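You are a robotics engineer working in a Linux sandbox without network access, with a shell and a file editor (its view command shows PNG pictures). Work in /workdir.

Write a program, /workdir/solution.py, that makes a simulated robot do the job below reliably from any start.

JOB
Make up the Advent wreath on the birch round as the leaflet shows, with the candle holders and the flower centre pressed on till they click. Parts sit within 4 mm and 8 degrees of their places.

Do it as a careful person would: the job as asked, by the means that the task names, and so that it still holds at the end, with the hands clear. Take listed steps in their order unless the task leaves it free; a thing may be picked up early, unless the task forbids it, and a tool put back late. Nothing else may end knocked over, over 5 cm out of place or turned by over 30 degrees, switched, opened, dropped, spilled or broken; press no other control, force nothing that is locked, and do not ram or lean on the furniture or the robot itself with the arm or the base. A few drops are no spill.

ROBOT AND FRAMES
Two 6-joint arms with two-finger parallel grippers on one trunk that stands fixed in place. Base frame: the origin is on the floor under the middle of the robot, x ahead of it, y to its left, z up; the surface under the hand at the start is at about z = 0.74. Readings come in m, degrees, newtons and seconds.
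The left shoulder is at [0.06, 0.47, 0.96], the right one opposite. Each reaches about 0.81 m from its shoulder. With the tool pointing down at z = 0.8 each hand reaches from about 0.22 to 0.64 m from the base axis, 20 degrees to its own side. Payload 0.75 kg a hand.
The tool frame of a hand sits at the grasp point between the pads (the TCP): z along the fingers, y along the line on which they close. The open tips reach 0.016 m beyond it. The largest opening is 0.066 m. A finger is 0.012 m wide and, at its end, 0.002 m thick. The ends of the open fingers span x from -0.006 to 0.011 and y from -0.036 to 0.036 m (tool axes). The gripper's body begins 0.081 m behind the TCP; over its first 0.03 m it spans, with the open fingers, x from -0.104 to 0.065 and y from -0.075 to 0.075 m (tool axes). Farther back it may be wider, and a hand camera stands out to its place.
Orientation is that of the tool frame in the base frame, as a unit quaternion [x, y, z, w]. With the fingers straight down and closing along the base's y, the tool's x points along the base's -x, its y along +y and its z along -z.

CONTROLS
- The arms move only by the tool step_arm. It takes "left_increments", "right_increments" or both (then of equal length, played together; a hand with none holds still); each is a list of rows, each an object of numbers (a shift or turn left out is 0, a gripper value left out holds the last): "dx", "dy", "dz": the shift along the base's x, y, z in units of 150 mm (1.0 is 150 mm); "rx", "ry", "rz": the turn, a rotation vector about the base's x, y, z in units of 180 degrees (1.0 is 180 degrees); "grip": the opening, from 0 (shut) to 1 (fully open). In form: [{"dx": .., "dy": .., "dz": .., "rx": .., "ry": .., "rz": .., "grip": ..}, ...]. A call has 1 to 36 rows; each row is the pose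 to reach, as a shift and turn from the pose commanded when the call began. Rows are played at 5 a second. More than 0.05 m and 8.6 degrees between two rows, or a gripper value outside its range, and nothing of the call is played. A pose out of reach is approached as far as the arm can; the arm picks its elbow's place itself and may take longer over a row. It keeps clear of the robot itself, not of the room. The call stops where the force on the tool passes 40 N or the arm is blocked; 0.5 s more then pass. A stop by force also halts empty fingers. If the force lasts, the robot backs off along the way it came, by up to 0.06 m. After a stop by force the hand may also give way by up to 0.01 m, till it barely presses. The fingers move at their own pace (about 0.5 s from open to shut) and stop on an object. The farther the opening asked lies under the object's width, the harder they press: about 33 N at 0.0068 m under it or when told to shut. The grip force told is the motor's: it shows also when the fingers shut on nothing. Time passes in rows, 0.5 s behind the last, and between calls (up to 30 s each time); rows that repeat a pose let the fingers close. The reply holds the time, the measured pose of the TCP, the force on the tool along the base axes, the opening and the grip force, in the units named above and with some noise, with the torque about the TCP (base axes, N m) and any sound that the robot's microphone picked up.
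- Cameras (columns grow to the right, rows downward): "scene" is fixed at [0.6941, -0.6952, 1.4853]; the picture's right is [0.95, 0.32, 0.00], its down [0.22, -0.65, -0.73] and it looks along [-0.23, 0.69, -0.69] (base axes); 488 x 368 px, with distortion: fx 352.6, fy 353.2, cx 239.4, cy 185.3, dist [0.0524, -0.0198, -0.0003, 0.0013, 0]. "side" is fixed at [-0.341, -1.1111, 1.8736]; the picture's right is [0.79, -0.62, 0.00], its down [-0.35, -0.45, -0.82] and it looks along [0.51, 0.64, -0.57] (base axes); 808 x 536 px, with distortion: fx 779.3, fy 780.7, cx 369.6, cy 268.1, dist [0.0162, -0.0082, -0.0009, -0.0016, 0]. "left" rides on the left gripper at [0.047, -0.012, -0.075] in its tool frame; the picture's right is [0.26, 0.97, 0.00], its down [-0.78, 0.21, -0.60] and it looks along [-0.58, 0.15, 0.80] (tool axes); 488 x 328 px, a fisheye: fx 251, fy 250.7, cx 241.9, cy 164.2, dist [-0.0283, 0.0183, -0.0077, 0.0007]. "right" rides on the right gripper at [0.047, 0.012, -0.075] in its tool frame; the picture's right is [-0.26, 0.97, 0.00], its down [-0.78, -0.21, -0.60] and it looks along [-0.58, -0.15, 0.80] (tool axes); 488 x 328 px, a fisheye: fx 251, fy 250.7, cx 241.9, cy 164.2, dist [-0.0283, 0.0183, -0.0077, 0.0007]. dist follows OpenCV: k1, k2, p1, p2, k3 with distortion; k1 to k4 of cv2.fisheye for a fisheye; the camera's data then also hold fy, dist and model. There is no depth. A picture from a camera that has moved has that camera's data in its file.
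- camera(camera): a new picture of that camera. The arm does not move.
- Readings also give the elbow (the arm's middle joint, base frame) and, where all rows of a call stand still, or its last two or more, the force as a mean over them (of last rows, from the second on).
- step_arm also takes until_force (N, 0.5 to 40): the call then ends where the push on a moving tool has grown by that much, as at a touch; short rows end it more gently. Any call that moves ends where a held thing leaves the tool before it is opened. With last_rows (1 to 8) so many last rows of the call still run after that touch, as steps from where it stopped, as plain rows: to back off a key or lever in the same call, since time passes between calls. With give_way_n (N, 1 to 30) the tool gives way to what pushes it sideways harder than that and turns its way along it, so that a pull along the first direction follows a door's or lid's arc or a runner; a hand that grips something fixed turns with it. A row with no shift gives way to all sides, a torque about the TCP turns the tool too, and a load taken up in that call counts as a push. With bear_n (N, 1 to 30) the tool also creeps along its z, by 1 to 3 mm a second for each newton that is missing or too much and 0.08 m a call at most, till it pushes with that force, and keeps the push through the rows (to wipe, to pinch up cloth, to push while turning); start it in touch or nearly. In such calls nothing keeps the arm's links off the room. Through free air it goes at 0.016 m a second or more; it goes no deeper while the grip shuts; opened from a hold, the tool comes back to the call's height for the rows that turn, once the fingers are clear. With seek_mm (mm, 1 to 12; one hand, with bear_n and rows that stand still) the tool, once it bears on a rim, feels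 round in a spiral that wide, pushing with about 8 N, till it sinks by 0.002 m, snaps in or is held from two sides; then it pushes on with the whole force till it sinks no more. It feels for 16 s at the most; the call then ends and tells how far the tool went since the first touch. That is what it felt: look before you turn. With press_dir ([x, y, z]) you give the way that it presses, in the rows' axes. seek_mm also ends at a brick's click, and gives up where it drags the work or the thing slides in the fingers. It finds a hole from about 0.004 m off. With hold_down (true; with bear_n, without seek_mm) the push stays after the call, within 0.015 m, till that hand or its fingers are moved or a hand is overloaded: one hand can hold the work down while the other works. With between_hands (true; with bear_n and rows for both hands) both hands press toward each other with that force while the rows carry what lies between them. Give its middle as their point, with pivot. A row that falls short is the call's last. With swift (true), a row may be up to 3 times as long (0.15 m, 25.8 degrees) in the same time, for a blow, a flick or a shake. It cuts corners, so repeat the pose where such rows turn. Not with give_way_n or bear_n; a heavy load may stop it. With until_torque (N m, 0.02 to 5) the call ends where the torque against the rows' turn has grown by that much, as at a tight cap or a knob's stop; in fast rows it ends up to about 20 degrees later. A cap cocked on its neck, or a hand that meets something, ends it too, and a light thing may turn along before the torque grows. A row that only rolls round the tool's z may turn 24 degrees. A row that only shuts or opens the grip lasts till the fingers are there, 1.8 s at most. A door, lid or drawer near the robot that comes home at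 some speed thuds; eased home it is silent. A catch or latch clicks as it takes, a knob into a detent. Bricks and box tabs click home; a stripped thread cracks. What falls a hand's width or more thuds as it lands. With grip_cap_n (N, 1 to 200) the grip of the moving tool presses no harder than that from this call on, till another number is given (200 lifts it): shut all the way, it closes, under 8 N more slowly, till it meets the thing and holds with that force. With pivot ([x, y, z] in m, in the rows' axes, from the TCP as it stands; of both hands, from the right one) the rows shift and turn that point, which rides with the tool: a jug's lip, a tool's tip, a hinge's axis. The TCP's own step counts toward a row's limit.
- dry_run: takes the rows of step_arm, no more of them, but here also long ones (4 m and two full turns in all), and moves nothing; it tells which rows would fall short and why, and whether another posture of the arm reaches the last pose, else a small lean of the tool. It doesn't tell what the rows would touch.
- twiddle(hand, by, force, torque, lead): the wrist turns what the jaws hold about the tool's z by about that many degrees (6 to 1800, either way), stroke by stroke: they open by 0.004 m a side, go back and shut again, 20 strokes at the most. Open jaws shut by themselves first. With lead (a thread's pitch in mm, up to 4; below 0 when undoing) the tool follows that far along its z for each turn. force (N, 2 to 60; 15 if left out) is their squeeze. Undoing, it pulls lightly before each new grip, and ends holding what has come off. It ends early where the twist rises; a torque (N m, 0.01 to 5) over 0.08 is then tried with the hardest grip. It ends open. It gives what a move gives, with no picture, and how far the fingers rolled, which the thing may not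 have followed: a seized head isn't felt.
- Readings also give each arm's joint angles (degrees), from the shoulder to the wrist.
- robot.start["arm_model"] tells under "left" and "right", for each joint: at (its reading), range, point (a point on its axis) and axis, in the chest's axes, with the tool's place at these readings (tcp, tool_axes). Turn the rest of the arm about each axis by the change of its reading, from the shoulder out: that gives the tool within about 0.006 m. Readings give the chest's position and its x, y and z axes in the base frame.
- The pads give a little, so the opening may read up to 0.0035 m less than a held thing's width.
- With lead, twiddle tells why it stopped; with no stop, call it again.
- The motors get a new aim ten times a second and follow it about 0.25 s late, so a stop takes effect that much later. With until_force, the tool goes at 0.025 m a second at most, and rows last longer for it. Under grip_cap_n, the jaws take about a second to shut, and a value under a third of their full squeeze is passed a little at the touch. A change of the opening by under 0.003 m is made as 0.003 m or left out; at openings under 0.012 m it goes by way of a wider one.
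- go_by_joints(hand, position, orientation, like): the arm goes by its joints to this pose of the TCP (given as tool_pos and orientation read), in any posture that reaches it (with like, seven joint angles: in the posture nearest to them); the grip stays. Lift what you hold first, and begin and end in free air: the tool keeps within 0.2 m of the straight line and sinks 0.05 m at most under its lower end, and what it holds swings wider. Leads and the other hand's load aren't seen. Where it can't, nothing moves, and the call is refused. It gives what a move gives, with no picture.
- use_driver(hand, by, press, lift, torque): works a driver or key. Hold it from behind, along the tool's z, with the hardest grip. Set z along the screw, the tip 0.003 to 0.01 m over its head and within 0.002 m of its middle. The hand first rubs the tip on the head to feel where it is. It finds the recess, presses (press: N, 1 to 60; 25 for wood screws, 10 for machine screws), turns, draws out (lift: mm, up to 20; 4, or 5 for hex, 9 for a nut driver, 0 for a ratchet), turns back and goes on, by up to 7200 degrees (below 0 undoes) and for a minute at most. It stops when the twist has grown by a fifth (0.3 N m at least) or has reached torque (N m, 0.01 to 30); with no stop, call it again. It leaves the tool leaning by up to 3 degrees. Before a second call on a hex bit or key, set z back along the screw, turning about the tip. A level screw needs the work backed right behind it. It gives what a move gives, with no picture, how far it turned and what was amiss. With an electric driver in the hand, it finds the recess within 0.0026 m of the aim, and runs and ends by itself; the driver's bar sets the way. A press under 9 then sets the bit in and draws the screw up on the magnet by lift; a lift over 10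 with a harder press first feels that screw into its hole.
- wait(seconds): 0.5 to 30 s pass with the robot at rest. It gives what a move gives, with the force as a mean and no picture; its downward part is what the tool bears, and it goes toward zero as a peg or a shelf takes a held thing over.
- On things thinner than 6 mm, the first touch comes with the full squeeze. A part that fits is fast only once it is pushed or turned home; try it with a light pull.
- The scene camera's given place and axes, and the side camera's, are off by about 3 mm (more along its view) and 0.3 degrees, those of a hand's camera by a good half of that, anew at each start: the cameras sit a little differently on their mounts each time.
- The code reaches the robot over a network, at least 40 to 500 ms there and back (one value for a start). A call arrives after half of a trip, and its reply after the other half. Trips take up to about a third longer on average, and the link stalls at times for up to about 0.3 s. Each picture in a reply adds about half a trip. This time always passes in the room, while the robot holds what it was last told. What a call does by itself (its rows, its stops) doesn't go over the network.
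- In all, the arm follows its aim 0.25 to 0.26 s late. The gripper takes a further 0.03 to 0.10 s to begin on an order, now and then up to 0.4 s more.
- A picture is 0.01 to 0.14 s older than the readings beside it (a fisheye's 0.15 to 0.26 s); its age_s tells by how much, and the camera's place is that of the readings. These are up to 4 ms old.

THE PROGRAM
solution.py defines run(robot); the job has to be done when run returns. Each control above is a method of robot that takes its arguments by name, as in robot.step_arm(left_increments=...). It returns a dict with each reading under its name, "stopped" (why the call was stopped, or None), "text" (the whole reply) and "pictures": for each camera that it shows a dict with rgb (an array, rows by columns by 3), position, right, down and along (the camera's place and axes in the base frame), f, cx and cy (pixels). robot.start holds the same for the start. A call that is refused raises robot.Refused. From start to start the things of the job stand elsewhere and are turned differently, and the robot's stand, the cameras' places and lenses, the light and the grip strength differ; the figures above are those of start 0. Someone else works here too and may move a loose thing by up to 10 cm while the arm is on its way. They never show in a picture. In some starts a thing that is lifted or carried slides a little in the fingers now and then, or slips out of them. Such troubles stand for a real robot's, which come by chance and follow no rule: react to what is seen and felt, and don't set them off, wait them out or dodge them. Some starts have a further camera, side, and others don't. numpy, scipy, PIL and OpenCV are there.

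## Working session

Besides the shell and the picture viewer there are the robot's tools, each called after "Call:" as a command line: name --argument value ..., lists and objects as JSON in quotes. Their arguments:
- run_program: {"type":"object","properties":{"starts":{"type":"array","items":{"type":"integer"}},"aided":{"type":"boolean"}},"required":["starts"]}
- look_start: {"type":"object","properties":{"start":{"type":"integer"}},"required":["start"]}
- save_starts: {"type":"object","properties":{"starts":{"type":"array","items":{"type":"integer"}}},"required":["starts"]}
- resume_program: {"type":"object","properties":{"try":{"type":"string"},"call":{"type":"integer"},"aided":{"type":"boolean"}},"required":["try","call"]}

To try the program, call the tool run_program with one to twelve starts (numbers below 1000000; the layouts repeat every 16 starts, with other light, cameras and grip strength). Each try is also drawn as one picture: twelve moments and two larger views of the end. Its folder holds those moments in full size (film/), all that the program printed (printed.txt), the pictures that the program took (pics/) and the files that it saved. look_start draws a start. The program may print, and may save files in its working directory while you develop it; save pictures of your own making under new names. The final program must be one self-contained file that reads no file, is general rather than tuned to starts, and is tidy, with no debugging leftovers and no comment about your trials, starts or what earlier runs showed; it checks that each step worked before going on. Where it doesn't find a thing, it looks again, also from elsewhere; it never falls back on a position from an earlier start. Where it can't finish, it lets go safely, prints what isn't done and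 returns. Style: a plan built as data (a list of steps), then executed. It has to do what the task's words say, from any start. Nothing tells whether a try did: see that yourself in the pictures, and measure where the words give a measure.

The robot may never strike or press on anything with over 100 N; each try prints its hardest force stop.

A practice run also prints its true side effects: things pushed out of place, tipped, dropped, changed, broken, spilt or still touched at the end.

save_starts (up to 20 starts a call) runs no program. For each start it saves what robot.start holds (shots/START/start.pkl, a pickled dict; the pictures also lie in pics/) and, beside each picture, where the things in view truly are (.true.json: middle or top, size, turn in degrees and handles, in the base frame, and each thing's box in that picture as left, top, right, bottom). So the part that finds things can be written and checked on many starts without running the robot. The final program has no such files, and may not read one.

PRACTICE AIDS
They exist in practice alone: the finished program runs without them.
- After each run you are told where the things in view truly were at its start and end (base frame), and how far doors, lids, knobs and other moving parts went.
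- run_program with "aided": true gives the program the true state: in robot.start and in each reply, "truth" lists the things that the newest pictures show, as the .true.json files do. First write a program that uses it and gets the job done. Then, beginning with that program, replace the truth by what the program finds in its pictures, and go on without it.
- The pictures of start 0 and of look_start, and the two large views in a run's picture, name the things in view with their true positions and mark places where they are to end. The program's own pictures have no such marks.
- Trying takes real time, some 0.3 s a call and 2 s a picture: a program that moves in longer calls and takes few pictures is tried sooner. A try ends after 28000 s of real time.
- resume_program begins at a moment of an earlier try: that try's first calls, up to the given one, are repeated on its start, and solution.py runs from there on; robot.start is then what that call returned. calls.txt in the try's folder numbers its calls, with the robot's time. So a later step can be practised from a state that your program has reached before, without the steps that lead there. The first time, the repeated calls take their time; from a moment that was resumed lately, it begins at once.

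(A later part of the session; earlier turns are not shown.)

```bash
cd /workdir && ls -la && ls src && wc -l src/* && cat src/a1_geometry.py
```

```text
total 656
drwxr-xr-x  8 agent agent   4096 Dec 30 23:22 .
drwxr-xr-x 22 root  root    4096 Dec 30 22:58 ..
-rw-r--r--  1 agent agent 574314 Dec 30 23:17 cal.pkl
-rw-r--r--  1 agent agent   2546 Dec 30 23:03 common.py
-rw-r--r--  1 agent agent   2652 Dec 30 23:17 dots.py
-rw-r--r--  1 agent agent    457 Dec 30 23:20 mount.pkl
drwxr-xr-x  2 agent agent   4096 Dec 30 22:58 pics
drwxr-xr-x  8 agent agent   4096 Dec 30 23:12 runs
drwxr-xr-x 18 agent agent   4096 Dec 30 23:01 shots
-rw-r--r--  1 agent agent   5435 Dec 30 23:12 solution.py
drwxr-xr-x  2 agent agent   4096 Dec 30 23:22 src
drwxr-xr-x  3 agent agent   4096 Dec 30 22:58 start0
-rw-r--r--  1 agent agent   1272 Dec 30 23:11 t1.py
-rw-r--r--  1 agent agent    910 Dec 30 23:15 t2.py
-rw-r--r--  1 agent agent    822 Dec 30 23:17 t3.py
-rw-r--r--  1 agent agent   2717 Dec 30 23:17 t4.py
-rw-r--r--  1 agent agent   2076 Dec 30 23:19 t5.py
-rw-r--r--  1 agent agent   1111 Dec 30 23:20 t6.py
-rw-r--r--  1 agent agent   1119 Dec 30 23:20 t7.py
-rw-r--r--  1 agent agent   1133 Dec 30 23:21 t8.py
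-rw-r--r--  1 agent agent   2797 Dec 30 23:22 t9.py
drwxr-xr-x  2 agent agent   4096 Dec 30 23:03 v
a1_geometry.py
a2_views.py
a3_arm.py
dev.py
e2.py
e3.py
exp0.py
kin0.py
  147 src/a1_geometry.py
  204 src/a2_views.py
   84 src/a3_arm.py
   21 src/dev.py
   34 src/e2.py
   34 src/e3.py
   42 src/exp0.py
   22 src/kin0.py
  588 total
"""Make up the Advent wreath on the birch round.

Both arms calibrate themselves on the holes of the round. Every part is then
found with a hand camera, gripped, measured again in the fingers, set in its
place and checked. Lengths are in metres and angles in radians.
"""
from dataclasses import dataclass, field

import cv2
import numpy as np
from scipy.optimize import least_squares
from scipy.spatial.transform import Rotation

MM, DEG = 1e-3, np.pi / 180
UP = np.array([0.0, 0.0, 1.0])


class Trouble(Exception):
    """A step did not go as planned."""


# ---------------------------------------------------------------- geometry

def rot_x(a):
    c, s = np.cos(a), np.sin(a)
    return np.array([[1, 0, 0], [0, c, -s], [0, s, c]])


def rot_y(a):
    c, s = np.cos(a), np.sin(a)
    return np.array([[c, 0, s], [0, 1, 0], [-s, 0, c]])


def rot_z(a):
    c, s = np.cos(a), np.sin(a)
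    return np.array([[c, -s, 0], [s, c, 0], [0, 0, 1]])


def turn(vector):
    """The rotation matrix of a rotation vector."""
    return cv2.Rodrigues(np.asarray(vector, float))[0]


def turn_of(matrix):
    """The rotation vector of a rotation matrix."""
    return Rotation.from_matrix(matrix).as_rotvec()


def pose(position, rotation=np.eye(3)):
    result = np.eye(4)
    result[:3, :3], result[:3, 3] = rotation, position
    return result


def inverse(frame):
    return pose(-frame[:3, 3] @ frame[:3, :3], frame[:3, :3].T)


def carry(frame, points):
    """Points given in a frame, expressed in that frame's parent."""
    return np.asarray(points) @ frame[:3, :3].T + frame[:3, 3]


def shifted(frame, shift):
    return pose(frame[:3, 3] + shift, frame[:3, :3])


def norm(vectors):
    return np.sqrt(np.sum(np.square(vectors), axis=-1))


def unit(vectors):
    return np.asarray(vectors) / np.maximum(norm(vectors), 1e-12)[..., None]


def angle_between(a, b):
    return np.arccos(np.clip(np.sum(unit(a) * unit(b), axis=-1), -1, 1))


def wrap(angle, period=2 * np.pi):
    return (angle + period / 2) % period - period / 2


def heading(angle):
    return np.stack([np.cos(angle), np.sin(angle), np.zeros_like(angle)], axis=-1)


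def bearing(vector):
    return np.arctan2(vector[..., 1], vector[..., 0])


def swing(source, target):
    """The smallest rotation that takes one direction to another."""
    axis = np.cross(source, target)
    if norm(axis) < 1e-9:
        axis = np.cross(source, [0.6, 0.8, 0.0])
    return turn(unit(axis) * angle_between(source, target))


def attitude(yaw, lean):
    """Fingers down, tips leaning out along the yaw, closing line level."""
    return rot_z(yaw) @ rot_y(-lean) @ np.diag([-1.0, 1.0, -1.0])


# -------------------------------------------------------------- kinematics

UPPER_ARM, FOREARM, WRIST_TO_TCP = np.array([0.06, 0.0, 0.30]), 0.30, 0.1997
WRIST_REACH = 0.600
LINK_TO_TOOL = np.array([[0.0, 0, 1], [0, 1, 0], [-1, 0, 0]])
JOINT_LOW = np.array([-170, -95, -80, -150, 12, -165]) * DEG
JOINT_HIGH = np.array([170, 66, 82, 150, 120, 165]) * DEG


def forward(shoulder, q):
    """The tool frame at these joint angles."""
    upper = rot_z(q[0]) @ rot_y(q[1])
    fore = upper @ rot_y(q[2])
    hand = fore @ rot_x(q[3]) @ rot_y(q[4]) @ rot_x(q[5])
    tcp = shoulder + upper @ UPPER_ARM + fore[:, 0] * FOREARM + hand[:, 0] * WRIST_TO_TCP
    return pose(tcp, hand @ LINK_TO_TOOL)


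def backward(shoulder, tool):
    """The joint angles, elbow up, that come nearest to a tool frame."""
    wrist = tool[:3, 3] - WRIST_TO_TCP * tool[:3, 2] - shoulder
    upper, span = norm(UPPER_ARM), norm(wrist)
    rise = np.arcsin(wrist[2] / span)
    at_shoulder = np.arccos(np.clip((upper**2 + span**2 - FOREARM**2) / (2 * upper * span), -1, 1))
    at_wrist = np.arccos(np.clip((FOREARM**2 + span**2 - upper**2) / (2 * FOREARM * span), -1, 1))
    waist, lift = bearing(wrist), np.arctan2(UPPER_ARM[2], UPPER_ARM[0]) - rise - at_shoulder
    w = (rot_z(waist) @ rot_y(at_wrist - rise)).T @ tool[:3, :3] @ LINK_TO_TOOL.T
    return np.array([waist, lift, at_wrist - rise - lift, np.arctan2(w[1, 0], -w[2, 0]),
                     np.arccos(np.clip(w[0, 0], -1, 1)), np.arctan2(w[0, 1], w[0, 2])])


def solve(shoulder, tool):
    """Joint angles for a tool frame, or None where the arm is not at ease."""
    if norm(tool[:3, 3] - WRIST_TO_TCP * tool[:3, 2] - shoulder) > WRIST_REACH:
        return None
    q = backward(shoulder, tool)
    return q if np.all((q > JOINT_LOW) & (q < JOINT_HIGH)) else None


def jacobian(function, x, step=1e-5):
    base = function(x)
    return np.stack([(function(x + d) - base) / step for d in np.eye(len(x)) * step], axis=-1)
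```

```bash
cd /workdir && cat src/a2_views.py && cat src/a3_arm.py && cat src/dev.py
```

```text
# ------------------------------------------------------------------- views

class View:
    """A hand camera's picture, placed by the arm's calibration."""

    def __init__(self, picture, arm):
        self.rgb, self.arm, self.q, self.width = picture["rgb"], arm, arm.q.copy(), arm.width
        self.focal = np.array([picture["f"], picture["fy"]])
        self.centre = np.array([picture["cx"], picture["cy"]])
        self.lens = np.r_[np.asarray(picture["dist"], float)[::-1], 1.0]
        axes = np.array([picture["right"], picture["down"], picture["along"]], float).T
        told = pose(picture["position"], Rotation.from_matrix(axes).as_matrix())
        self.mount = inverse(forward(arm.shoulder, self.q)) @ told
        self.place()

    def frame_for(self, errors):
        tool = forward(self.arm.shoulder, self.q + errors[:6])
        return tool @ pose(errors[6:9], turn(errors[9:12])) @ self.mount

    def place(self):
        self.tool = forward(self.arm.shoulder, self.q + self.arm.errors[:6])
        self.frame = self.frame_for(self.arm.errors)
        self.eye = self.frame[:3, 3]

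    def project(self, points, frame=None):
        frame = self.frame if frame is None else frame
        local = (np.asarray(points) - frame[:3, 3]) @ frame[:3, :3]
        off_axis = np.maximum(norm(local[..., :2]), 1e-12)
        angle = np.minimum(np.arctan2(off_axis, local[..., 2]), 1.5)
        radius = angle * np.polyval(self.lens, angle**2)
        return self.centre + self.focal * local[..., :2] * (radius / off_axis)[..., None]

    def rays(self, pixels):
        flat = (np.asarray(pixels, float) - self.centre) / self.focal
        radius = angle = np.maximum(norm(flat), 1e-12)
        for _ in range(4):
            angle = radius / np.polyval(self.lens, angle**2)
        local = np.concatenate([flat * (np.sin(angle) / radius)[..., None], np.cos(angle)[..., None]], -1)
        return local @ self.frame[:3, :3].T

    def on_level(self, pixels, z):
        rays = self.rays(pixels)
        return self.eye + rays * ((z - self.eye[2]) / np.minimum(rays[..., 2], -1e-3))[..., None]


def disc(size):
    return cv2.getStructuringElement(cv2.MORPH_ELLIPSE, (size, size))


def find_dots(view):
    """Dark spots on bare wood: column, row and area of each."""
    grey = cv2.GaussianBlur(view.rgb.astype(np.float32) @ np.float32([0.45, 0.45, 0.1]), (0, 0), 0.7)
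    ground = cv2.morphologyEx(grey, cv2.MORPH_CLOSE, disc(25))
    dark = (grey < 0.68 * ground) & (ground > 60)
    count, labels, boxes, _ = cv2.connectedComponentsWithStats(dark.astype(np.uint8))
    dots = []
    for label in range(1, count):
        x, y, w, h, area = boxes[label]
        cut = min(x, y) < 4 or x + w > grey.shape[1] - 4 or y + h > grey.shape[0] - 4
        if cut or not max(3, 0.45 * w * h) <= area <= 1200:
            continue
        window = np.s_[y - 4:y + h + 4, x - 4:x + w + 4]
        spot = (labels[window] == label).astype(np.uint8)
        inner = cv2.dilate(spot, np.ones((3, 3), np.uint8))
        ring = (cv2.dilate(spot, disc(7)) > 0) & (inner == 0)
        wood = np.median(grey[window][ring])
        red, green, blue = np.median(view.rgb[window][ring], axis=0)
        if grey[window][ring].min() < 0.62 * wood or grey[window].min() > 0.58 * wood:
            continue
        weight = np.clip(0.9 - grey[window] / wood, 0, 0.45) / 0.45 * inner
        if red > 1.1 * blue and green > 0.6 * red and weight.sum() > 1:
            rows, columns = np.mgrid[window]
            dots.append([np.average(columns, weights=weight), np.average(rows, weights=weight), weight.sum()])
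    return np.array(dots).reshape(-1, 3)


def pair_up(found, expected, limit):
    """Indices of the found and expected points that are each other's nearest."""
    if not len(found) or not len(expected):
        return np.zeros((2, 0), int)
    apart = norm(found[:, None] - expected[None])
    pairs = [(i, j) for i, j in enumerate(apart.argmin(1)) if apart[i, j] < limit and apart[:, j].argmin() == i]
    return np.array(pairs, int).reshape(-1, 2).T


# ------------------------------------------------------------- calibration

TABLE_TOP, MAT_TOP, ROUND_TOP = 0.740, 0.748, 0.775
ROUND_RADIUS, HOLE_RING = 0.131, 0.103
HOLE_ANGLES = (45 + 30 * np.arange(12)) * DEG
ARM_DOUBT = np.r_[np.array([1.5, 0.6, 0.6, 4, 1.2, 2.5]) * DEG, [2 * MM] * 3, [0.25 * DEG] * 3]
DOT_NOISE = 0.35


def holes_of(x, y, yaw):
    """The round's twelve holes, anticlockwise; every third takes a holder."""
    return np.array([x, y, ROUND_TOP]) + HOLE_RING * heading(HOLE_ANGLES + yaw)


def find_round(view):
    """The round's place in one view and its dots by hole, without prior knowledge."""
    dots = find_dots(view)
    flat = view.on_level(dots[:, :2], ROUND_TOP) @ [1, 1j, 0]
    ring = HOLE_RING * np.exp(1j * HOLE_ANGLES)
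    guesses = []
    for a in flat:
        for b in flat:
            scale = (b - a) / (ring[1] - ring[0])
            if 0.7 < abs(scale) < 1.4:
                miss = np.abs(flat[:, None] - (a + scale * (ring - ring[0]))).min(0)
                guesses.append((np.exp(-(miss / 0.015)**2).sum(), a - scale * ring[0], scale))
    best = None
    for _, middle, scale in sorted(guesses, key=lambda guess: -guess[0])[:8]:
        spot = np.array([middle.real, middle.imag, np.angle(scale)])
        holes, bent = holes_of(*spot), np.zeros(6)

        def seen(change):
            return view.project(holes, pose(view.eye + change[:3], turn(change[3:]) @ view.frame[:3, :3]))

        i, j = pair_up(np.c_[flat.real, flat.imag], (middle + scale * ring).view(float).reshape(-1, 2), 0.018)
        for limit in (6, 3, 1.5):
            if len(i) >= 4:
                bent = least_squares(lambda c: np.r_[(seen(c)[j] - dots[i, :2]).ravel(), c[:3] / 0.04, c[3:] / 0.1],
                                     bent, loss="soft_l1").x
                i, j = pair_up(dots[:, :2], seen(bent), limit)
        if len(i) >= 6 and norm(bent[3:]) < 12 * DEG and (best is None or len(i) > len(best[1])):
            best = spot, i, j
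    if best is None:
        return None
    spot, i, j = best
    reach = holes_of(*spot)[j] - view.eye
    size = dots[i, 2] * norm(reach)**3 / -reach[:, 2]
    first = int(np.argmax([size[j % 3 == k].mean() if np.any(j % 3 == k) else 0 for k in range(3)]))
    yaw = wrap(spot[2] + first * 30 * DEG, 90 * DEG)
    j = (j + round((spot[2] - yaw) / (30 * DEG))) % 12
    return np.r_[spot[:2], yaw], dots[i, :2], j


class Calibration:
    """One estimate of both arms' errors and of the round's place and turn."""

    def __init__(self, arms):
        self.state = np.zeros(27)
        self.cover = np.diag(np.r_[ARM_DOUBT, ARM_DOUBT, 1, 1, 1]**2)
        self.spot = self.state[24:]
        self.slots = {arm.side: slice(12 * k, 12 * k + 12) for k, arm in enumerate(arms)}
        for arm in arms:
            arm.errors = self.state[self.slots[arm.side]]

    @property
    def middle(self):
        return np.r_[self.spot[:2], ROUND_TOP]

    @property
    def holes(self):
        return holes_of(*self.spot)

    def loosen(self, distance):
        """Allow for the round having slid."""
        self.cover[24:, 24:] += np.diag([distance, distance, distance / HOLE_RING])**2

    def predict(self, state, sightings):
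        holes = holes_of(*state[24:])
        return np.concatenate([view.project(holes[j], view.frame_for(state[self.slots[view.arm.side]])).ravel()
                               for view, _, j in sightings])

    def fit(self, sightings):
        """State, covariance and typical miss in pixels for (view, pixels, holes) sightings."""
        seen = np.concatenate([pixels.ravel() for _, pixels, _ in sightings])
        state, known = self.state.copy(), np.linalg.inv(self.cover)
        for tolerance in (30, 10, 3, 1.5, 1, 1):
            miss = seen - self.predict(state, sightings)
            slope = jacobian(lambda s: self.predict(s, sightings), state)
            weighted = slope.T / (1 + (miss / tolerance)**2) / DOT_NOISE**2
            cover = np.linalg.inv(known + weighted @ slope)
            state = state + cover @ (weighted @ miss - known @ (state - self.state))
        return state, cover, np.percentile(np.abs(miss), 80)

    def learn(self, sightings):
        """Take the sightings in, if they agree with each other."""
        state, cover, miss = self.fit(sightings)
        if miss < 1.5:
            self.state[:], self.cover = state, cover
            for view, _, _ in sightings:
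                view.place()
        return miss < 1.5

    def follow(self, view, open_holes=range(12), slack=4 * MM):
        """Refresh the round's place from a view; the holes seen, with their places."""
        open_holes = np.array(list(open_holes), int)
        dots = find_dots(view)[:, :2]
        found, holes = view.on_level(dots, ROUND_TOP), self.holes[open_holes]
        i, j = pair_up(found, holes, 3 * slack + 3 * MM)
        if not len(i):
            return {}
        moves = found[i] - holes[j]
        agreed = norm(moves - np.median(moves, axis=0)) < 3 * MM + slack
        i, j = i[agreed], open_holes[j[agreed]]
        self.loosen(slack)
        if not len(i) or not self.learn([(view, dots[i], j)]):
            return {}
        return dict(zip(j.tolist(), view.on_level(dots[i], ROUND_TOP)))


# -------------------------------------------------------------------- arms

LAG_RISING = np.array([0.15, -0.4, 0.3, 0.3, 0.3, 0.3]) * DEG
LAG_FALLING = np.array([-0.2, -2.6, -1.0, -0.3, -0.6, -0.3]) * DEG


class Arm:
    """One arm. Joint angles are the motors'; frames are the calibrated ones."""

    def __init__(self, robot, side):
        self.robot, self.side, self.errors = robot, side, np.zeros(12)
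        model, start = robot.start["arm_model"][side], robot.start
        self.shoulder = np.array(start["chest position"]) + np.array(model["point"][1]) @ np.array(start["chest axes"])
        self.read(start)
        self.aim = self.q.copy()

    def read(self, reply):
        self.reply = reply
        rotation = Rotation.from_quat(reply[self.side + "_orientation"]).as_matrix()
        self.q = backward(self.shoulder, pose(reply[self.side + "_tool_pos"], rotation))
        self.width, self.squeeze = reply[self.side + "_width"], reply[self.side + "_grasp_force"]
        self.force = np.array(reply[self.side + "_contact_force"])
        return reply

    def tool_at(self, q):
        return forward(self.shoulder, q + self.errors[:6])

    @property
    def tool(self):
        return self.tool_at(self.q)

    def joints_for(self, tool):
        q = solve(self.shoulder, tool)
        return None if q is None else q - self.errors[:6]

    def look(self):
        return View(self.robot.camera(camera=self.side)["pictures"][self.side], self)

    def send(self, frames, grip=None, **options):
        """Play motor frames as the rows of one call."""
        origin, rows = forward(self.shoulder, self.aim), []
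        for frame in frames:
            shift, spin = (frame - origin)[:3, 3] / 0.15, turn_of(frame[:3, :3] @ origin[:3, :3].T) / np.pi
            rows.append(dict(zip(("dx", "dy", "dz", "rx", "ry", "rz"), np.r_[shift, spin].tolist())))
            if grip is not None:
                rows[-1]["grip"] = float(np.clip(grip / MAX_OPENING, 0, 1))
        return self.read(self.robot.step_arm(**{self.side + "_increments": rows}, **options))

    def play(self, aims, rest=0, **options):
        """Send the motors through these joint angles, one row each."""
        aims = list(aims) + [aims[-1]] * rest
        for first in range(0, len(aims), 36):
            part = aims[first:first + 36]
            reply = self.send([forward(self.shoulder, q) for q in part], **options)
            self.aim = np.array(part[-1])
        return reply

    def glide(self, aim, pace=0.035, rest=0, **options):
        """Go straight through joint space, easing out."""
        start = self.aim
        for count in range(1, 200):
            share = np.sin(np.linspace(0, np.pi / 2, count + 1))
            aims = start + share[:, None] * (aim - start)
            frames = [forward(self.shoulder, q) for q in aims]
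            if all(norm((a - b)[:3, 3]) < pace and norm(turn_of(a[:3, :3] @ b[:3, :3].T)) < 8 * DEG
                   for a, b in zip(frames, frames[1:])):
                return self.play(aims[1:], rest, **options)

    def leading(self, q, least=0.0):
        """The aim that drags the joints to q against their friction."""
        move = q - self.q
        return np.where(np.abs(move) <= least, self.aim, q + np.where(move > 0, LAG_RISING, LAG_FALLING))

    def jump(self, q):
        """Go to q by the robot's own planner, which also resets its aim."""
        tool = forward(self.shoulder, q)
        self.read(self.robot.go_by_joints(hand=self.side, position=tool[:3, 3].tolist(),
                                          orientation=Rotation.from_matrix(tool[:3, :3]).as_quat().tolist(),
                                          like=list(self.reply[self.side + "_joint angles"])))
        self.aim = np.array(q)


MAX_OPENING = 0.066

import pickle, time
np.set_printoptions(precision=2, suppress=True, linewidth=220)
class Rec:
    """dev recorder"""
    def __init__(s, robot):
        s._r=robot; s.start=robot.start; s.Refused=robot.Refused; s.log=[]; s.arms=[]
    def __getattr__(s, name):
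        f=getattr(s._r,name)
        def g(**kw):
            o=f(**kw)
            e={k:v for k,v in o.items()}
            if name=='camera':
                e['pictures']={c:{**p,'rgb':cv2.imencode('.png',p['rgb'])[1]} for c,p in o['pictures'].items()}
            s.log.append((name,kw,e))
            ex=[l for l in o['text'].split('\n') if not l.startswith(('left_','right_','chest','time','taken','truth')) and 'joints allow' not in l]
            if ex or o['stopped']: print('   #',len(s.log),name,o.get('time'),o['stopped'],[l[:260] for l in ex])
            return o
        return g
    def mark(s,tag,**kw): s.log.append(('mark',tag,kw))
    def done(s): pickle.dump(s.log,open('log.pkl','wb'))
```

```bash
cd /workdir && cat common.py && cat src/exp0.py src/e3.py && head -c 5000 v/truth.txt && ls v runs runs/004_start0 && head -c 1500 runs/004_start0/printed.txt
```

```text
import pickle,cv2,json,numpy as np
def load(s):
    return pickle.load(open(f'/workdir/shots/{s}/start.pkl','rb'))
def truth(s):
    out={}
    for c in ('scene','side','left','right'):
        try: t=json.load(open(f'/workdir/shots/{s}/pics/000_{c}.true.json'))
        except FileNotFoundError: continue
        for x in t['things']:
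            out[(x['name'],tuple(x['centre']))]=x
    return sorted(out.values(),key=lambda x:x['name'])
def camR(p): return np.array([p['right'],p['down'],p['along']],float)
def project(p,X):
    X=np.atleast_2d(np.asarray(X,float)); c=(X-np.asarray(p['position']))@camR(p).T
    d=np.asarray(p['dist'],float)
    if p['model']=='fisheye':
        r=np.hypot(c[:,0],c[:,1]); th=np.arctan2(r,c[:,2]); t2=th*th
        td=th*(1+t2*(d[0]+t2*(d[1]+t2*(d[2]+t2*d[3])))); s=td/np.maximum(r,1e-12)
        x,y=c[:,0]*s,c[:,1]*s
    else:
        a,b=c[:,0]/c[:,2],c[:,1]/c[:,2]; r2=a*a+b*b; k=1+r2*(d[0]+r2*(d[1]+r2*d[4]))
        x=a*k+2*d[2]*a*b+d[3]*(r2+2*a*a); y=b*k+d[2]*(r2+2*b*b)+2*d[3]*a*b
    return np.c_[p['f']*x+p['cx'],p['fy']*y+p['cy']]
def rays(p,uv):
    uv=np.atleast_2d(np.asarray(uv,float)); K=np.array([[p['f'],0,p['cx']],[0,p['fy'],p['cy']],[0,0,1]])
    d=np.asarray(p['dist'],float)
    if p['model']=='fisheye':
        x=(uv[:,0]-p['cx'])/p['f'];y=(uv[:,1]-p['cy'])/p['fy'];td=np.hypot(x,y);th=td.copy()
        for _ in range(8):
            t2=th*th; th=td/(1+t2*(d[0]+t2*(d[1]+t2*(d[2]+t2*d[3]))))
        s=np.sin(th)/np.maximum(td,1e-12); c=np.c_[x*s,y*s,np.cos(th)]
    else:
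        n=cv2.undistortPoints(uv[:,None,:],K,d)[:,0]; c=np.c_[n,np.ones(len(n))]; c/=np.linalg.norm(c,axis=1)[:,None]
    return c@camR(p)
def onplane(p,uv,z):
    r=rays(p,uv); o=np.asarray(p['position']); return o+r*((z-o[2])/r[:,2])[:,None]
def triang(obs):
    A=np.zeros((3,3));b=np.zeros(3)
    for p,uv in obs:
        r=rays(p,uv)[0];M=np.eye(3)-np.outer(r,r);A+=M;b+=M@np.asarray(p['position'])
    return np.linalg.solve(A,b)
def ortho(p,z,x0,x1,y0,y1,res):
    xs=np.arange(x1,x0,-res);ys=np.arange(y1,y0,-res)
    X,Y=np.meshgrid(xs,ys,indexing='ij');uv=project(p,np.c_[X.ravel(),Y.ravel(),np.full(X.size,z)]).astype(np.float32)
    return cv2.remap(p['rgb'],uv[:,0].reshape(X.shape),uv[:,1].reshape(X.shape),cv2.INTER_CUBIC)
def loadpic(path):
    p=json.load(open(path[:-4]+'.json'));p['rgb']=cv2.imread(path)[...,::-1].copy();return p
def save(name,rgb,f=1):
    if f!=1: rgb=cv2.resize(rgb,None,fx=f,fy=f,interpolation=cv2.INTER_CUBIC)
    cv2.imwrite('/workdir/v/'+name+'.png',rgb[...,::-1])
class X:
    def __init__(s,robot):
        s.r=robot; s.log=[]; st=robot.start; s.o=st
        s.cmd={h:s.meas(h) for h in SH}
    def meas(s,h): return np.array(s.o[h+'_tool_pos']), Rot.from_quat(s.o[h+'_orientation']).as_matrix()
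    def play(s,h,poses,grip=None,quiet=False,**kw):
        p0,R0=s.cmd[h]; rows=[]
        for p,R in poses:
            d=(p-p0)/.15; w=Rot.from_matrix(R@R0.T).as_rotvec()/np.pi
            r=dict(dx=d[0],dy=d[1],dz=d[2],rx=w[0],ry=w[1],rz=w[2])
            if grip is not None: r['grip']=grip
            rows.append(r)
        o=s.r.step_arm(**{h+'_increments':rows},**kw); s.cmd[h]=poses[-1]
        return s.note(h,o,quiet)
    def note(s,h,o,quiet=False):
        s.o=o; p,R=s.cmd[h]
        s.log.append(('go',h,p,R,{k:v for k,v in o.items() if k!='pictures'}))
        pm,Rm=s.meas(h)
        ex=[l for l in o['text'].split('\n') if not l.startswith(('left_','right_','chest','time')) and 'joints allow' not in l]
        if not quiet or ex: print('go',h,np.round(p,3),'err',np.round((pm-p)*1000,1),'dq',np.round(np.degrees(ik(SH[h],pm,Rm)-ik(SH[h],p,R)),2),o['stopped'],o['time'],o[h+'_contact_force'],o[h+'_width'],o[h+'_grasp_force'],ex)
        return o
    def go(s,h,p,R,step=0.03,hold=0,**kw):
        p=np.array(p,float)
        p0,R0=s.cmd[h]; d=p-p0; w=Rot.from_matrix(R@R0.T).as_rotvec()
        n=int(max(1,np.ceil(np.linalg.norm(d)/step),np.ceil(np.degrees(np.linalg.norm(w))/7)))
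        return s.play(h,[(p0+d*min(1,i/n),Rot.from_rotvec(w*min(1,i/n)).as_matrix()@R0) for i in range(1,n+1+hold)],**kw)
    def goq(s,h,q,hold=0,**kw):
        q0=ik(SH[h],*s.cmd[h]); n=1
        while True:
            P=[fk(SH[h],q0+(q-q0)*i/n) for i in range(n+1)]
            if all(np.linalg.norm(a[0]-b[0])<.04 and Rot.from_matrix(a[1]@b[1].T).magnitude()<np.radians(8) for a,b in zip(P,P[1:])): break
            n+=1
        return s.play(h,P[1:]+[P[-1]]*hold,**kw)
    def jump(s,h,p,R,**kw):
        o=s.r.go_by_joints(hand=h,position=[float(v) for v in p],orientation=[float(v) for v in Rot.from_matrix(R).as_quat()],like=s.o[h+'_joint angles']); s.cmd[h]=(np.array(p,float),R)
        return s.note(h,o,**kw)
    def pic(s,c):
        o=s.r.camera(camera=c); p=o['pictures'][c]
        s.log.append(('pic',c,p,{k:v for k,v in s.o.items() if k!='pictures'},o.get('truth')))
        return p
    def done(s): pickle.dump(s.log,open('log.pkl','wb'))
np.set_printoptions(suppress=True,linewidth=200)
def run(robot):
    x=X(robot); rng=np.random.default_rng(1); T=time.time()
    x.jump('right',[0.3,-0.5,0.98],att(0,10))
    for h in ('left','right'):
        n=0
        while n<22:
            p=rng.uniform([.25,-.15,.9],[.62,.4,.98]); b=bearing(h,p); R=att(b+rng.uniform(-60,60),rng.uniform(-10,55))
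            q=ik(SH[h],p,R)
            if q is None or q[4]<np.radians(22) or q[4]>np.radians(110) or np.linalg.norm(p-HAND*R[:,2]-SH[h])>0.598 or abs(q[3])>1.4: continue
            cam=p+R@[.047,0,-.075]; d=R@[-.45,0,.89]; t=cam+d*(0.772-cam[2])/d[2]
            if d[2]>0 or np.linalg.norm(t[:2]-[.56,.11])>0.09: continue
            n+=1
            x.goq(h,q,hold=2,quiet=True); x.pic(h)
        if h=='left':
            print('time',time.time()-T)
            P=np.array([0.62,0.08,0.87]); R=att(bearing(h,P),42)
            x.jump(h,P,R)
            q=ik(SH[h],P,R)
            for j in range(5):
                for d in [.2,.4,.6,.8,1.0,1.4,1.8,2.4,3,2.4,1.8,1.2,.6,0,-.6,0]:
                    qq=q.copy();qq[j]+=np.radians(d)*(.5 if j==0 else 1)
                    x.goq(h,qq,quiet=True)
            x.jump(h,[0.39,0.08,0.87],att(-45,0))
            x.go(h,[0.39,0.08,0.775],att(-45,0),grip=0,step=.01)
            x.pic(h)
            x.go(h,[0.46,0.08,0.775],att(-45,0),step=.003,until_force=18)
            x.pic(h)
            x.cmd[h]=x.meas(h)
            x.go(h,x.cmd[h][0]+[-.03,0,0],x.cmd[h][1])
            x.go(h,x.cmd[h][0]+[0,0,.1],x.cmd[h][1],grip=1)
            x.jump(h,[0.39,0.08,0.9],att(-30,10)); x.pic(h)
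            x.jump(h,[0.3,0.5,0.98],att(0,10))
    print('time',time.time()-T)
    x.done()
--- 0
   bauble pick [0.406, 0.462, 0.775] [0.034, 0.034, 0.055] 30.0 0 [0.748, 0.803] 
   bauble pick [0.525, 0.41, 0.779] [0.034, 0.034, 0.055] -90.0 0 [0.752, 0.807] 
   bauble pick [0.595, 0.376, 0.77] [0.034, 0.034, 0.055] -179.0 41 [0.738, 0.802] 
   bauble pick [0.697, 0.42, 0.775] [0.034, 0.034, 0.055] -176.0 0 [0.748, 0.803] 
   candle holder [0.369, 0.227, 0.758] [0.038, 0.038, 0.037] -135.0 0 [0.74, 0.777] 
   candle holder [0.374, 0.316, 0.758] [0.038, 0.038, 0.037] 128.0 0 [0.74, 0.777] 
   green leaf whorl [0.728, -0.262, 0.753] [0.128, 0.111, 0.012] 177.0 10 [0.734, 0.772] 
   pine cone pick [0.455, 0.34, 0.779] [0.039, 0.037, 0.054] -90.0 0 [0.752, 0.806] 
   pine cone pick [0.525, 0.34, 0.779] [0.039, 0.037, 0.054] -90.0 0 [0.752, 0.806] 
   pine cone pick [0.577, 0.494, 0.775] [0.039, 0.037, 0.054] -30.0 0 [0.748, 0.802] 
   pine cone pick [0.752, 0.346, 0.759] [0.039, 0.037, 0.054] -117.0 99 [0.73, 0.787] 
   red candle [0.455, -0.11, 0.8] [0.021, 0.021, 0.097] -90.0 0 [0.752, 0.849] 
   red candle [0.525, -0.11, 0.8] [0.021, 0.021, 0.097] -90.0 0 [0.752, 0.849] 
   red candle [0.595, -0.11, 0.8] [0.021, 0.021, 0.097] -90.0 0 [0.752, 0.849] 
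   red candle [0.665, -0.11, 0.8] [0.021, 0.021, 0.097] -90.0 0 [0.752, 0.849] 
   red petal whorl [0.475, -0.303, 0.754] [0.099, 0.102, 0.012] 159.0 0 [0.748, 0.76] 
--- 1
   bauble pick [0.439, 0.508, 0.767] [0.034, 0.034, 0.055] 66.0 0 [0.74, 0.795] 
   bauble pick [0.525, 0.41, 0.779] [0.034, 0.034, 0.055] -90.0 0 [0.752, 0.807] 
   bauble pick [0.606, 0.365, 0.775] [0.034, 0.034, 0.055] 167.0 0 [0.748, 0.803] 
   bauble pick [0.659, 0.476, 0.775] [0.034, 0.034, 0.055] 40.0 0 [0.748, 0.803] 
   candle holder [0.423, 0.267, 0.762] [0.038, 0.038, 0.037] -85.0 49 [0.73, 0.794] 
   candle holder [0.525, 0.27, 0.771] [0.038, 0.038, 0.037] -90.0 0 [0.753, 0.79] 
   green leaf whorl [0.712, -0.265, 0.754] [0.128, 0.111, 0.012] 40.0 0 [0.748, 0.76] 
   pine cone pick [0.381, 0.31, 0.758] [0.039, 0.037, 0.054] 40.0 77 [0.726, 0.79] 
   pine cone pick [0.303, 0.391, 0.76] [0.039, 0.037, 0.054] -91.0 120 [0.724, 0.797] 
   pine cone pick [0.706, 0.33, 0.775] [0.039, 0.037, 0.054] 87.0 0 [0.748, 0.802] 
   pine cone pick [0.577, 0.504, 0.767] [0.039, 0.037, 0.054] 154.0 0 [0.74, 0.794] 
   red candle [0.455, -0.11, 0.8] [0.021, 0.021, 0.097] -90.0 0 [0.752, 0.849] 
   red candle [0.525, -0.11, 0.8] [0.021, 0.021, 0.097] -90.0 0 [0.752, 0.849] 
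   red candle [0.595, -0.11, 0.8] [0.021, 0.021, 0.097] -90.0 0 [0.752, 0.849] 
   red candle [0.665, -0.11, 0.8] [0.021, 0.021, 0.097] -90.0 0 [0.752, 0.849] 
   red petal whorl [0.475, -0.217, 0.754] [0.099, 0.102, 0.012] -90.0 0 [0.748, 0.76] 
--- 2
   bauble pick [0.436, 0.448, 0.775] [0.034, 0.034, 0.055] 3.0 0 [0.748, 0.803] 
   bauble pick [0.504, 0.326, 0.77] [0.034, 0.034, 0.055] 8.0 42 [0.734, 0.806] 
   bauble pick [0.595, 0.36, 0.779] [0.034, 0.034, 0.055] -90.0 0 [0.752, 0.807] 
   bauble pick [0.52, 0.415, 0.775] [0.034, 0.034, 0.055] -168.0 0 [0.748, 0.803] 
   candle holder [0.455, 0.22, 0.771] [0.038, 0.038, 0.037] -90.0 0 [0.753, 0.79] 
   candle holder [0.366, 0.229, 0.758] [0.038, 0.038, 0.037] 54.0 0 [0.74, 0.777] 
   green leaf whorl [0.635, -0.324, 0.754] [0.128, 0.111, 0.012] -2.0 0 [0.748, 0.76] 
   pine cone pick [0.312, 0.286, 0.758] [0.039, 0.037, 0.054] -90.0 77 [0.726, 0.79] 
   pine cone pick [0.525, 0.29, 0.779] [0.039, 0.037, 0.054] -86.0 0 [0.752, 0.806] 
   pine cone pick [0.619, 0.448, 0.775] [0.039, 0.037, 0.054] -56.0 0 [0.748, 0.802] 
   pine cone pick [0.594, 0.29, 0.779] [0.039, 0.037, 0.054] 96.0 0 [0.752, 0.806] 
   red candle [0.455, -0.16, 0.8] [0.021, 0.021, 0.097] -90.0 0 [0.752, 0.849] 
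   red candle [0.525, -0.16, 0.8] [0.021, 0.021, 0.097] -90.0 0 [0.752, 0.849] 
   red candle [0.595, -0.16, 0.8] [0.021, 0.021, 0.097] -90.0 0 [0.752, 0.849] 
   red candle [0.665, -0.16, 0.8] [0.021, 0.021, 0.097] -90.0 0 [0.752, 0.849] 
   red petal whorl [0.477, -0.351, 0.754] [0.099, 0.102, 0.012] 141.0 0 [0.748, 0.76] 
--- 3
   bauble pick [0.421, 0.45, 0.775] [0.034, 0.034, 0.055] 45.0 0 [0.748, 0.803] 
   bauble pick [0.525, 0.41, 0.779] [0.034, 0.034, 0.055] -90.0 0 [0.752, 0.807] 
   bauble pick [0.639, 0.447, 0.775] [0.034, 0.034, 0.055] 100.0 0 [0.748, 0.803] 
   bauble pick [0.705, 0.448, 0.775] [0.034, 0.034, 0.055] 152.0 0 [0.748, 0.803] 
   candle holder [0.363, 0.206, 0.758] [0.038, 0.038, 0.037] -106.0 0 [0.74, 0.777] 
   candle holder [0.46, 0.24, 0.762] [0.038, 0.038, 0.037] 12.0 48 [0.731, 0.794] 
   green leaf whorl [0.71, -0.267, 0.754] [0.128, 0.111, 0.012] 143.0 0 [0.748, 0.76] 
   pine cone pick [0.328, 0.384, 0.76] [0.039, 0.037, 0.054] 170.0 120 [0.724, 0.797] 
   pine cone pick [0.363, 0.273, 0.767] [0.039, 0.037, 0.054] 3.0 0 [0.74, 0.794] 
   pine cone pick [0.576, 0.464, 0.775] [0.039, 0.037, 0.054] -66.0 0 [0.748, 0.802] 
   pine cone pick [0.59, 0.375, 0.769] [0.039, 0.037, 0.054] -152.0 43 [0.731, 0.807] 
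   red candle [0.455, -0.11, 0.8] [0.021, 0.021, 0.runs:
002_start0
003_start0
004_start0
004_start1
004_start3
004_start4

runs/004_start0:
calls.txt
film
film.png
log.pkl
pics
printed.txt
solution.py

v:
a.png
b.png
c.png
o.png
side0.png
side1.png
side2.png
side3.png
truth.txt
go right [ 0.3  -0.5   0.98] err [ 0.2  1.5 -5.2] dq [ 0.37  1.28 -0.05 -0.02  0.18  0.26] None 2.2 [4.1, 0.3, 1.7] 0.0661 0.0 []
time 49.034085273742676
go left [0.62 0.08 0.87] err [ -5.8   2.1 -12.6] dq [-0.11  0.43  0.85 -0.2   0.58  0.12] None 67.9 [-7.8, 4.7, 2.0] 0.0661 0.0 []
go left [0.39 0.08 0.87] err [ -0.6   3.3 -23.9] dq [ 0.22  2.69 -0.01 -0.07 -0.53  0.27] None 143.3 [6.8, -7.2, -2.4] 0.0661 0.1 []
go left [0.39  0.08  0.775] err [-0.4  2.  -3. ] dq [ 0.09  0.42 -0.16  0.05  0.41  0.1 ] None 146.0 [0.7, -0.1, 2.5] 0.0 25.3 []
go left [0.46  0.08  0.775] err [-10.   -2.   -5.2] dq [-0.84  0.05  0.98 -0.08  0.05 -0.38] None 152.0 [-13.1, 7.5, 5.4] 0.0 25.1 []
go left [0.42  0.078 0.77 ] err [14.8  7.  -5.9] dq [ 1.47  1.45 -1.66  0.58 -0.07  0.45] None 153.2 [10.0, -7.7, 2.9] 0.0 25.3 []
go left [0.42  0.078 0.87 ] err [  5.3   8.3 -25.3] dq [ 0.93  2.91 -0.34  0.27 -0.32  0.35] None 154.9 [0.0, 0.1, -3.9] 0.0655 0.2 []
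go left [0.39 0.08 0.9 ] err [ -1.1   3.  -22.4] dq [ 0.16  2.81 -0.53 -0.14  0.67  0.24] None 156.2 [6.2, -6.6, -0.2] 0.0655 0.1 []
go left [0.3  0.5  0.98] err [ 2.1 -0.9 -4.7] dq [-0.46  1.4  -0.21  0.24 -0.16 -0.53] None 158.6 [5.0, -0.4, 0.8] 0.0655 0.1 []
time 157.0038595199585
```

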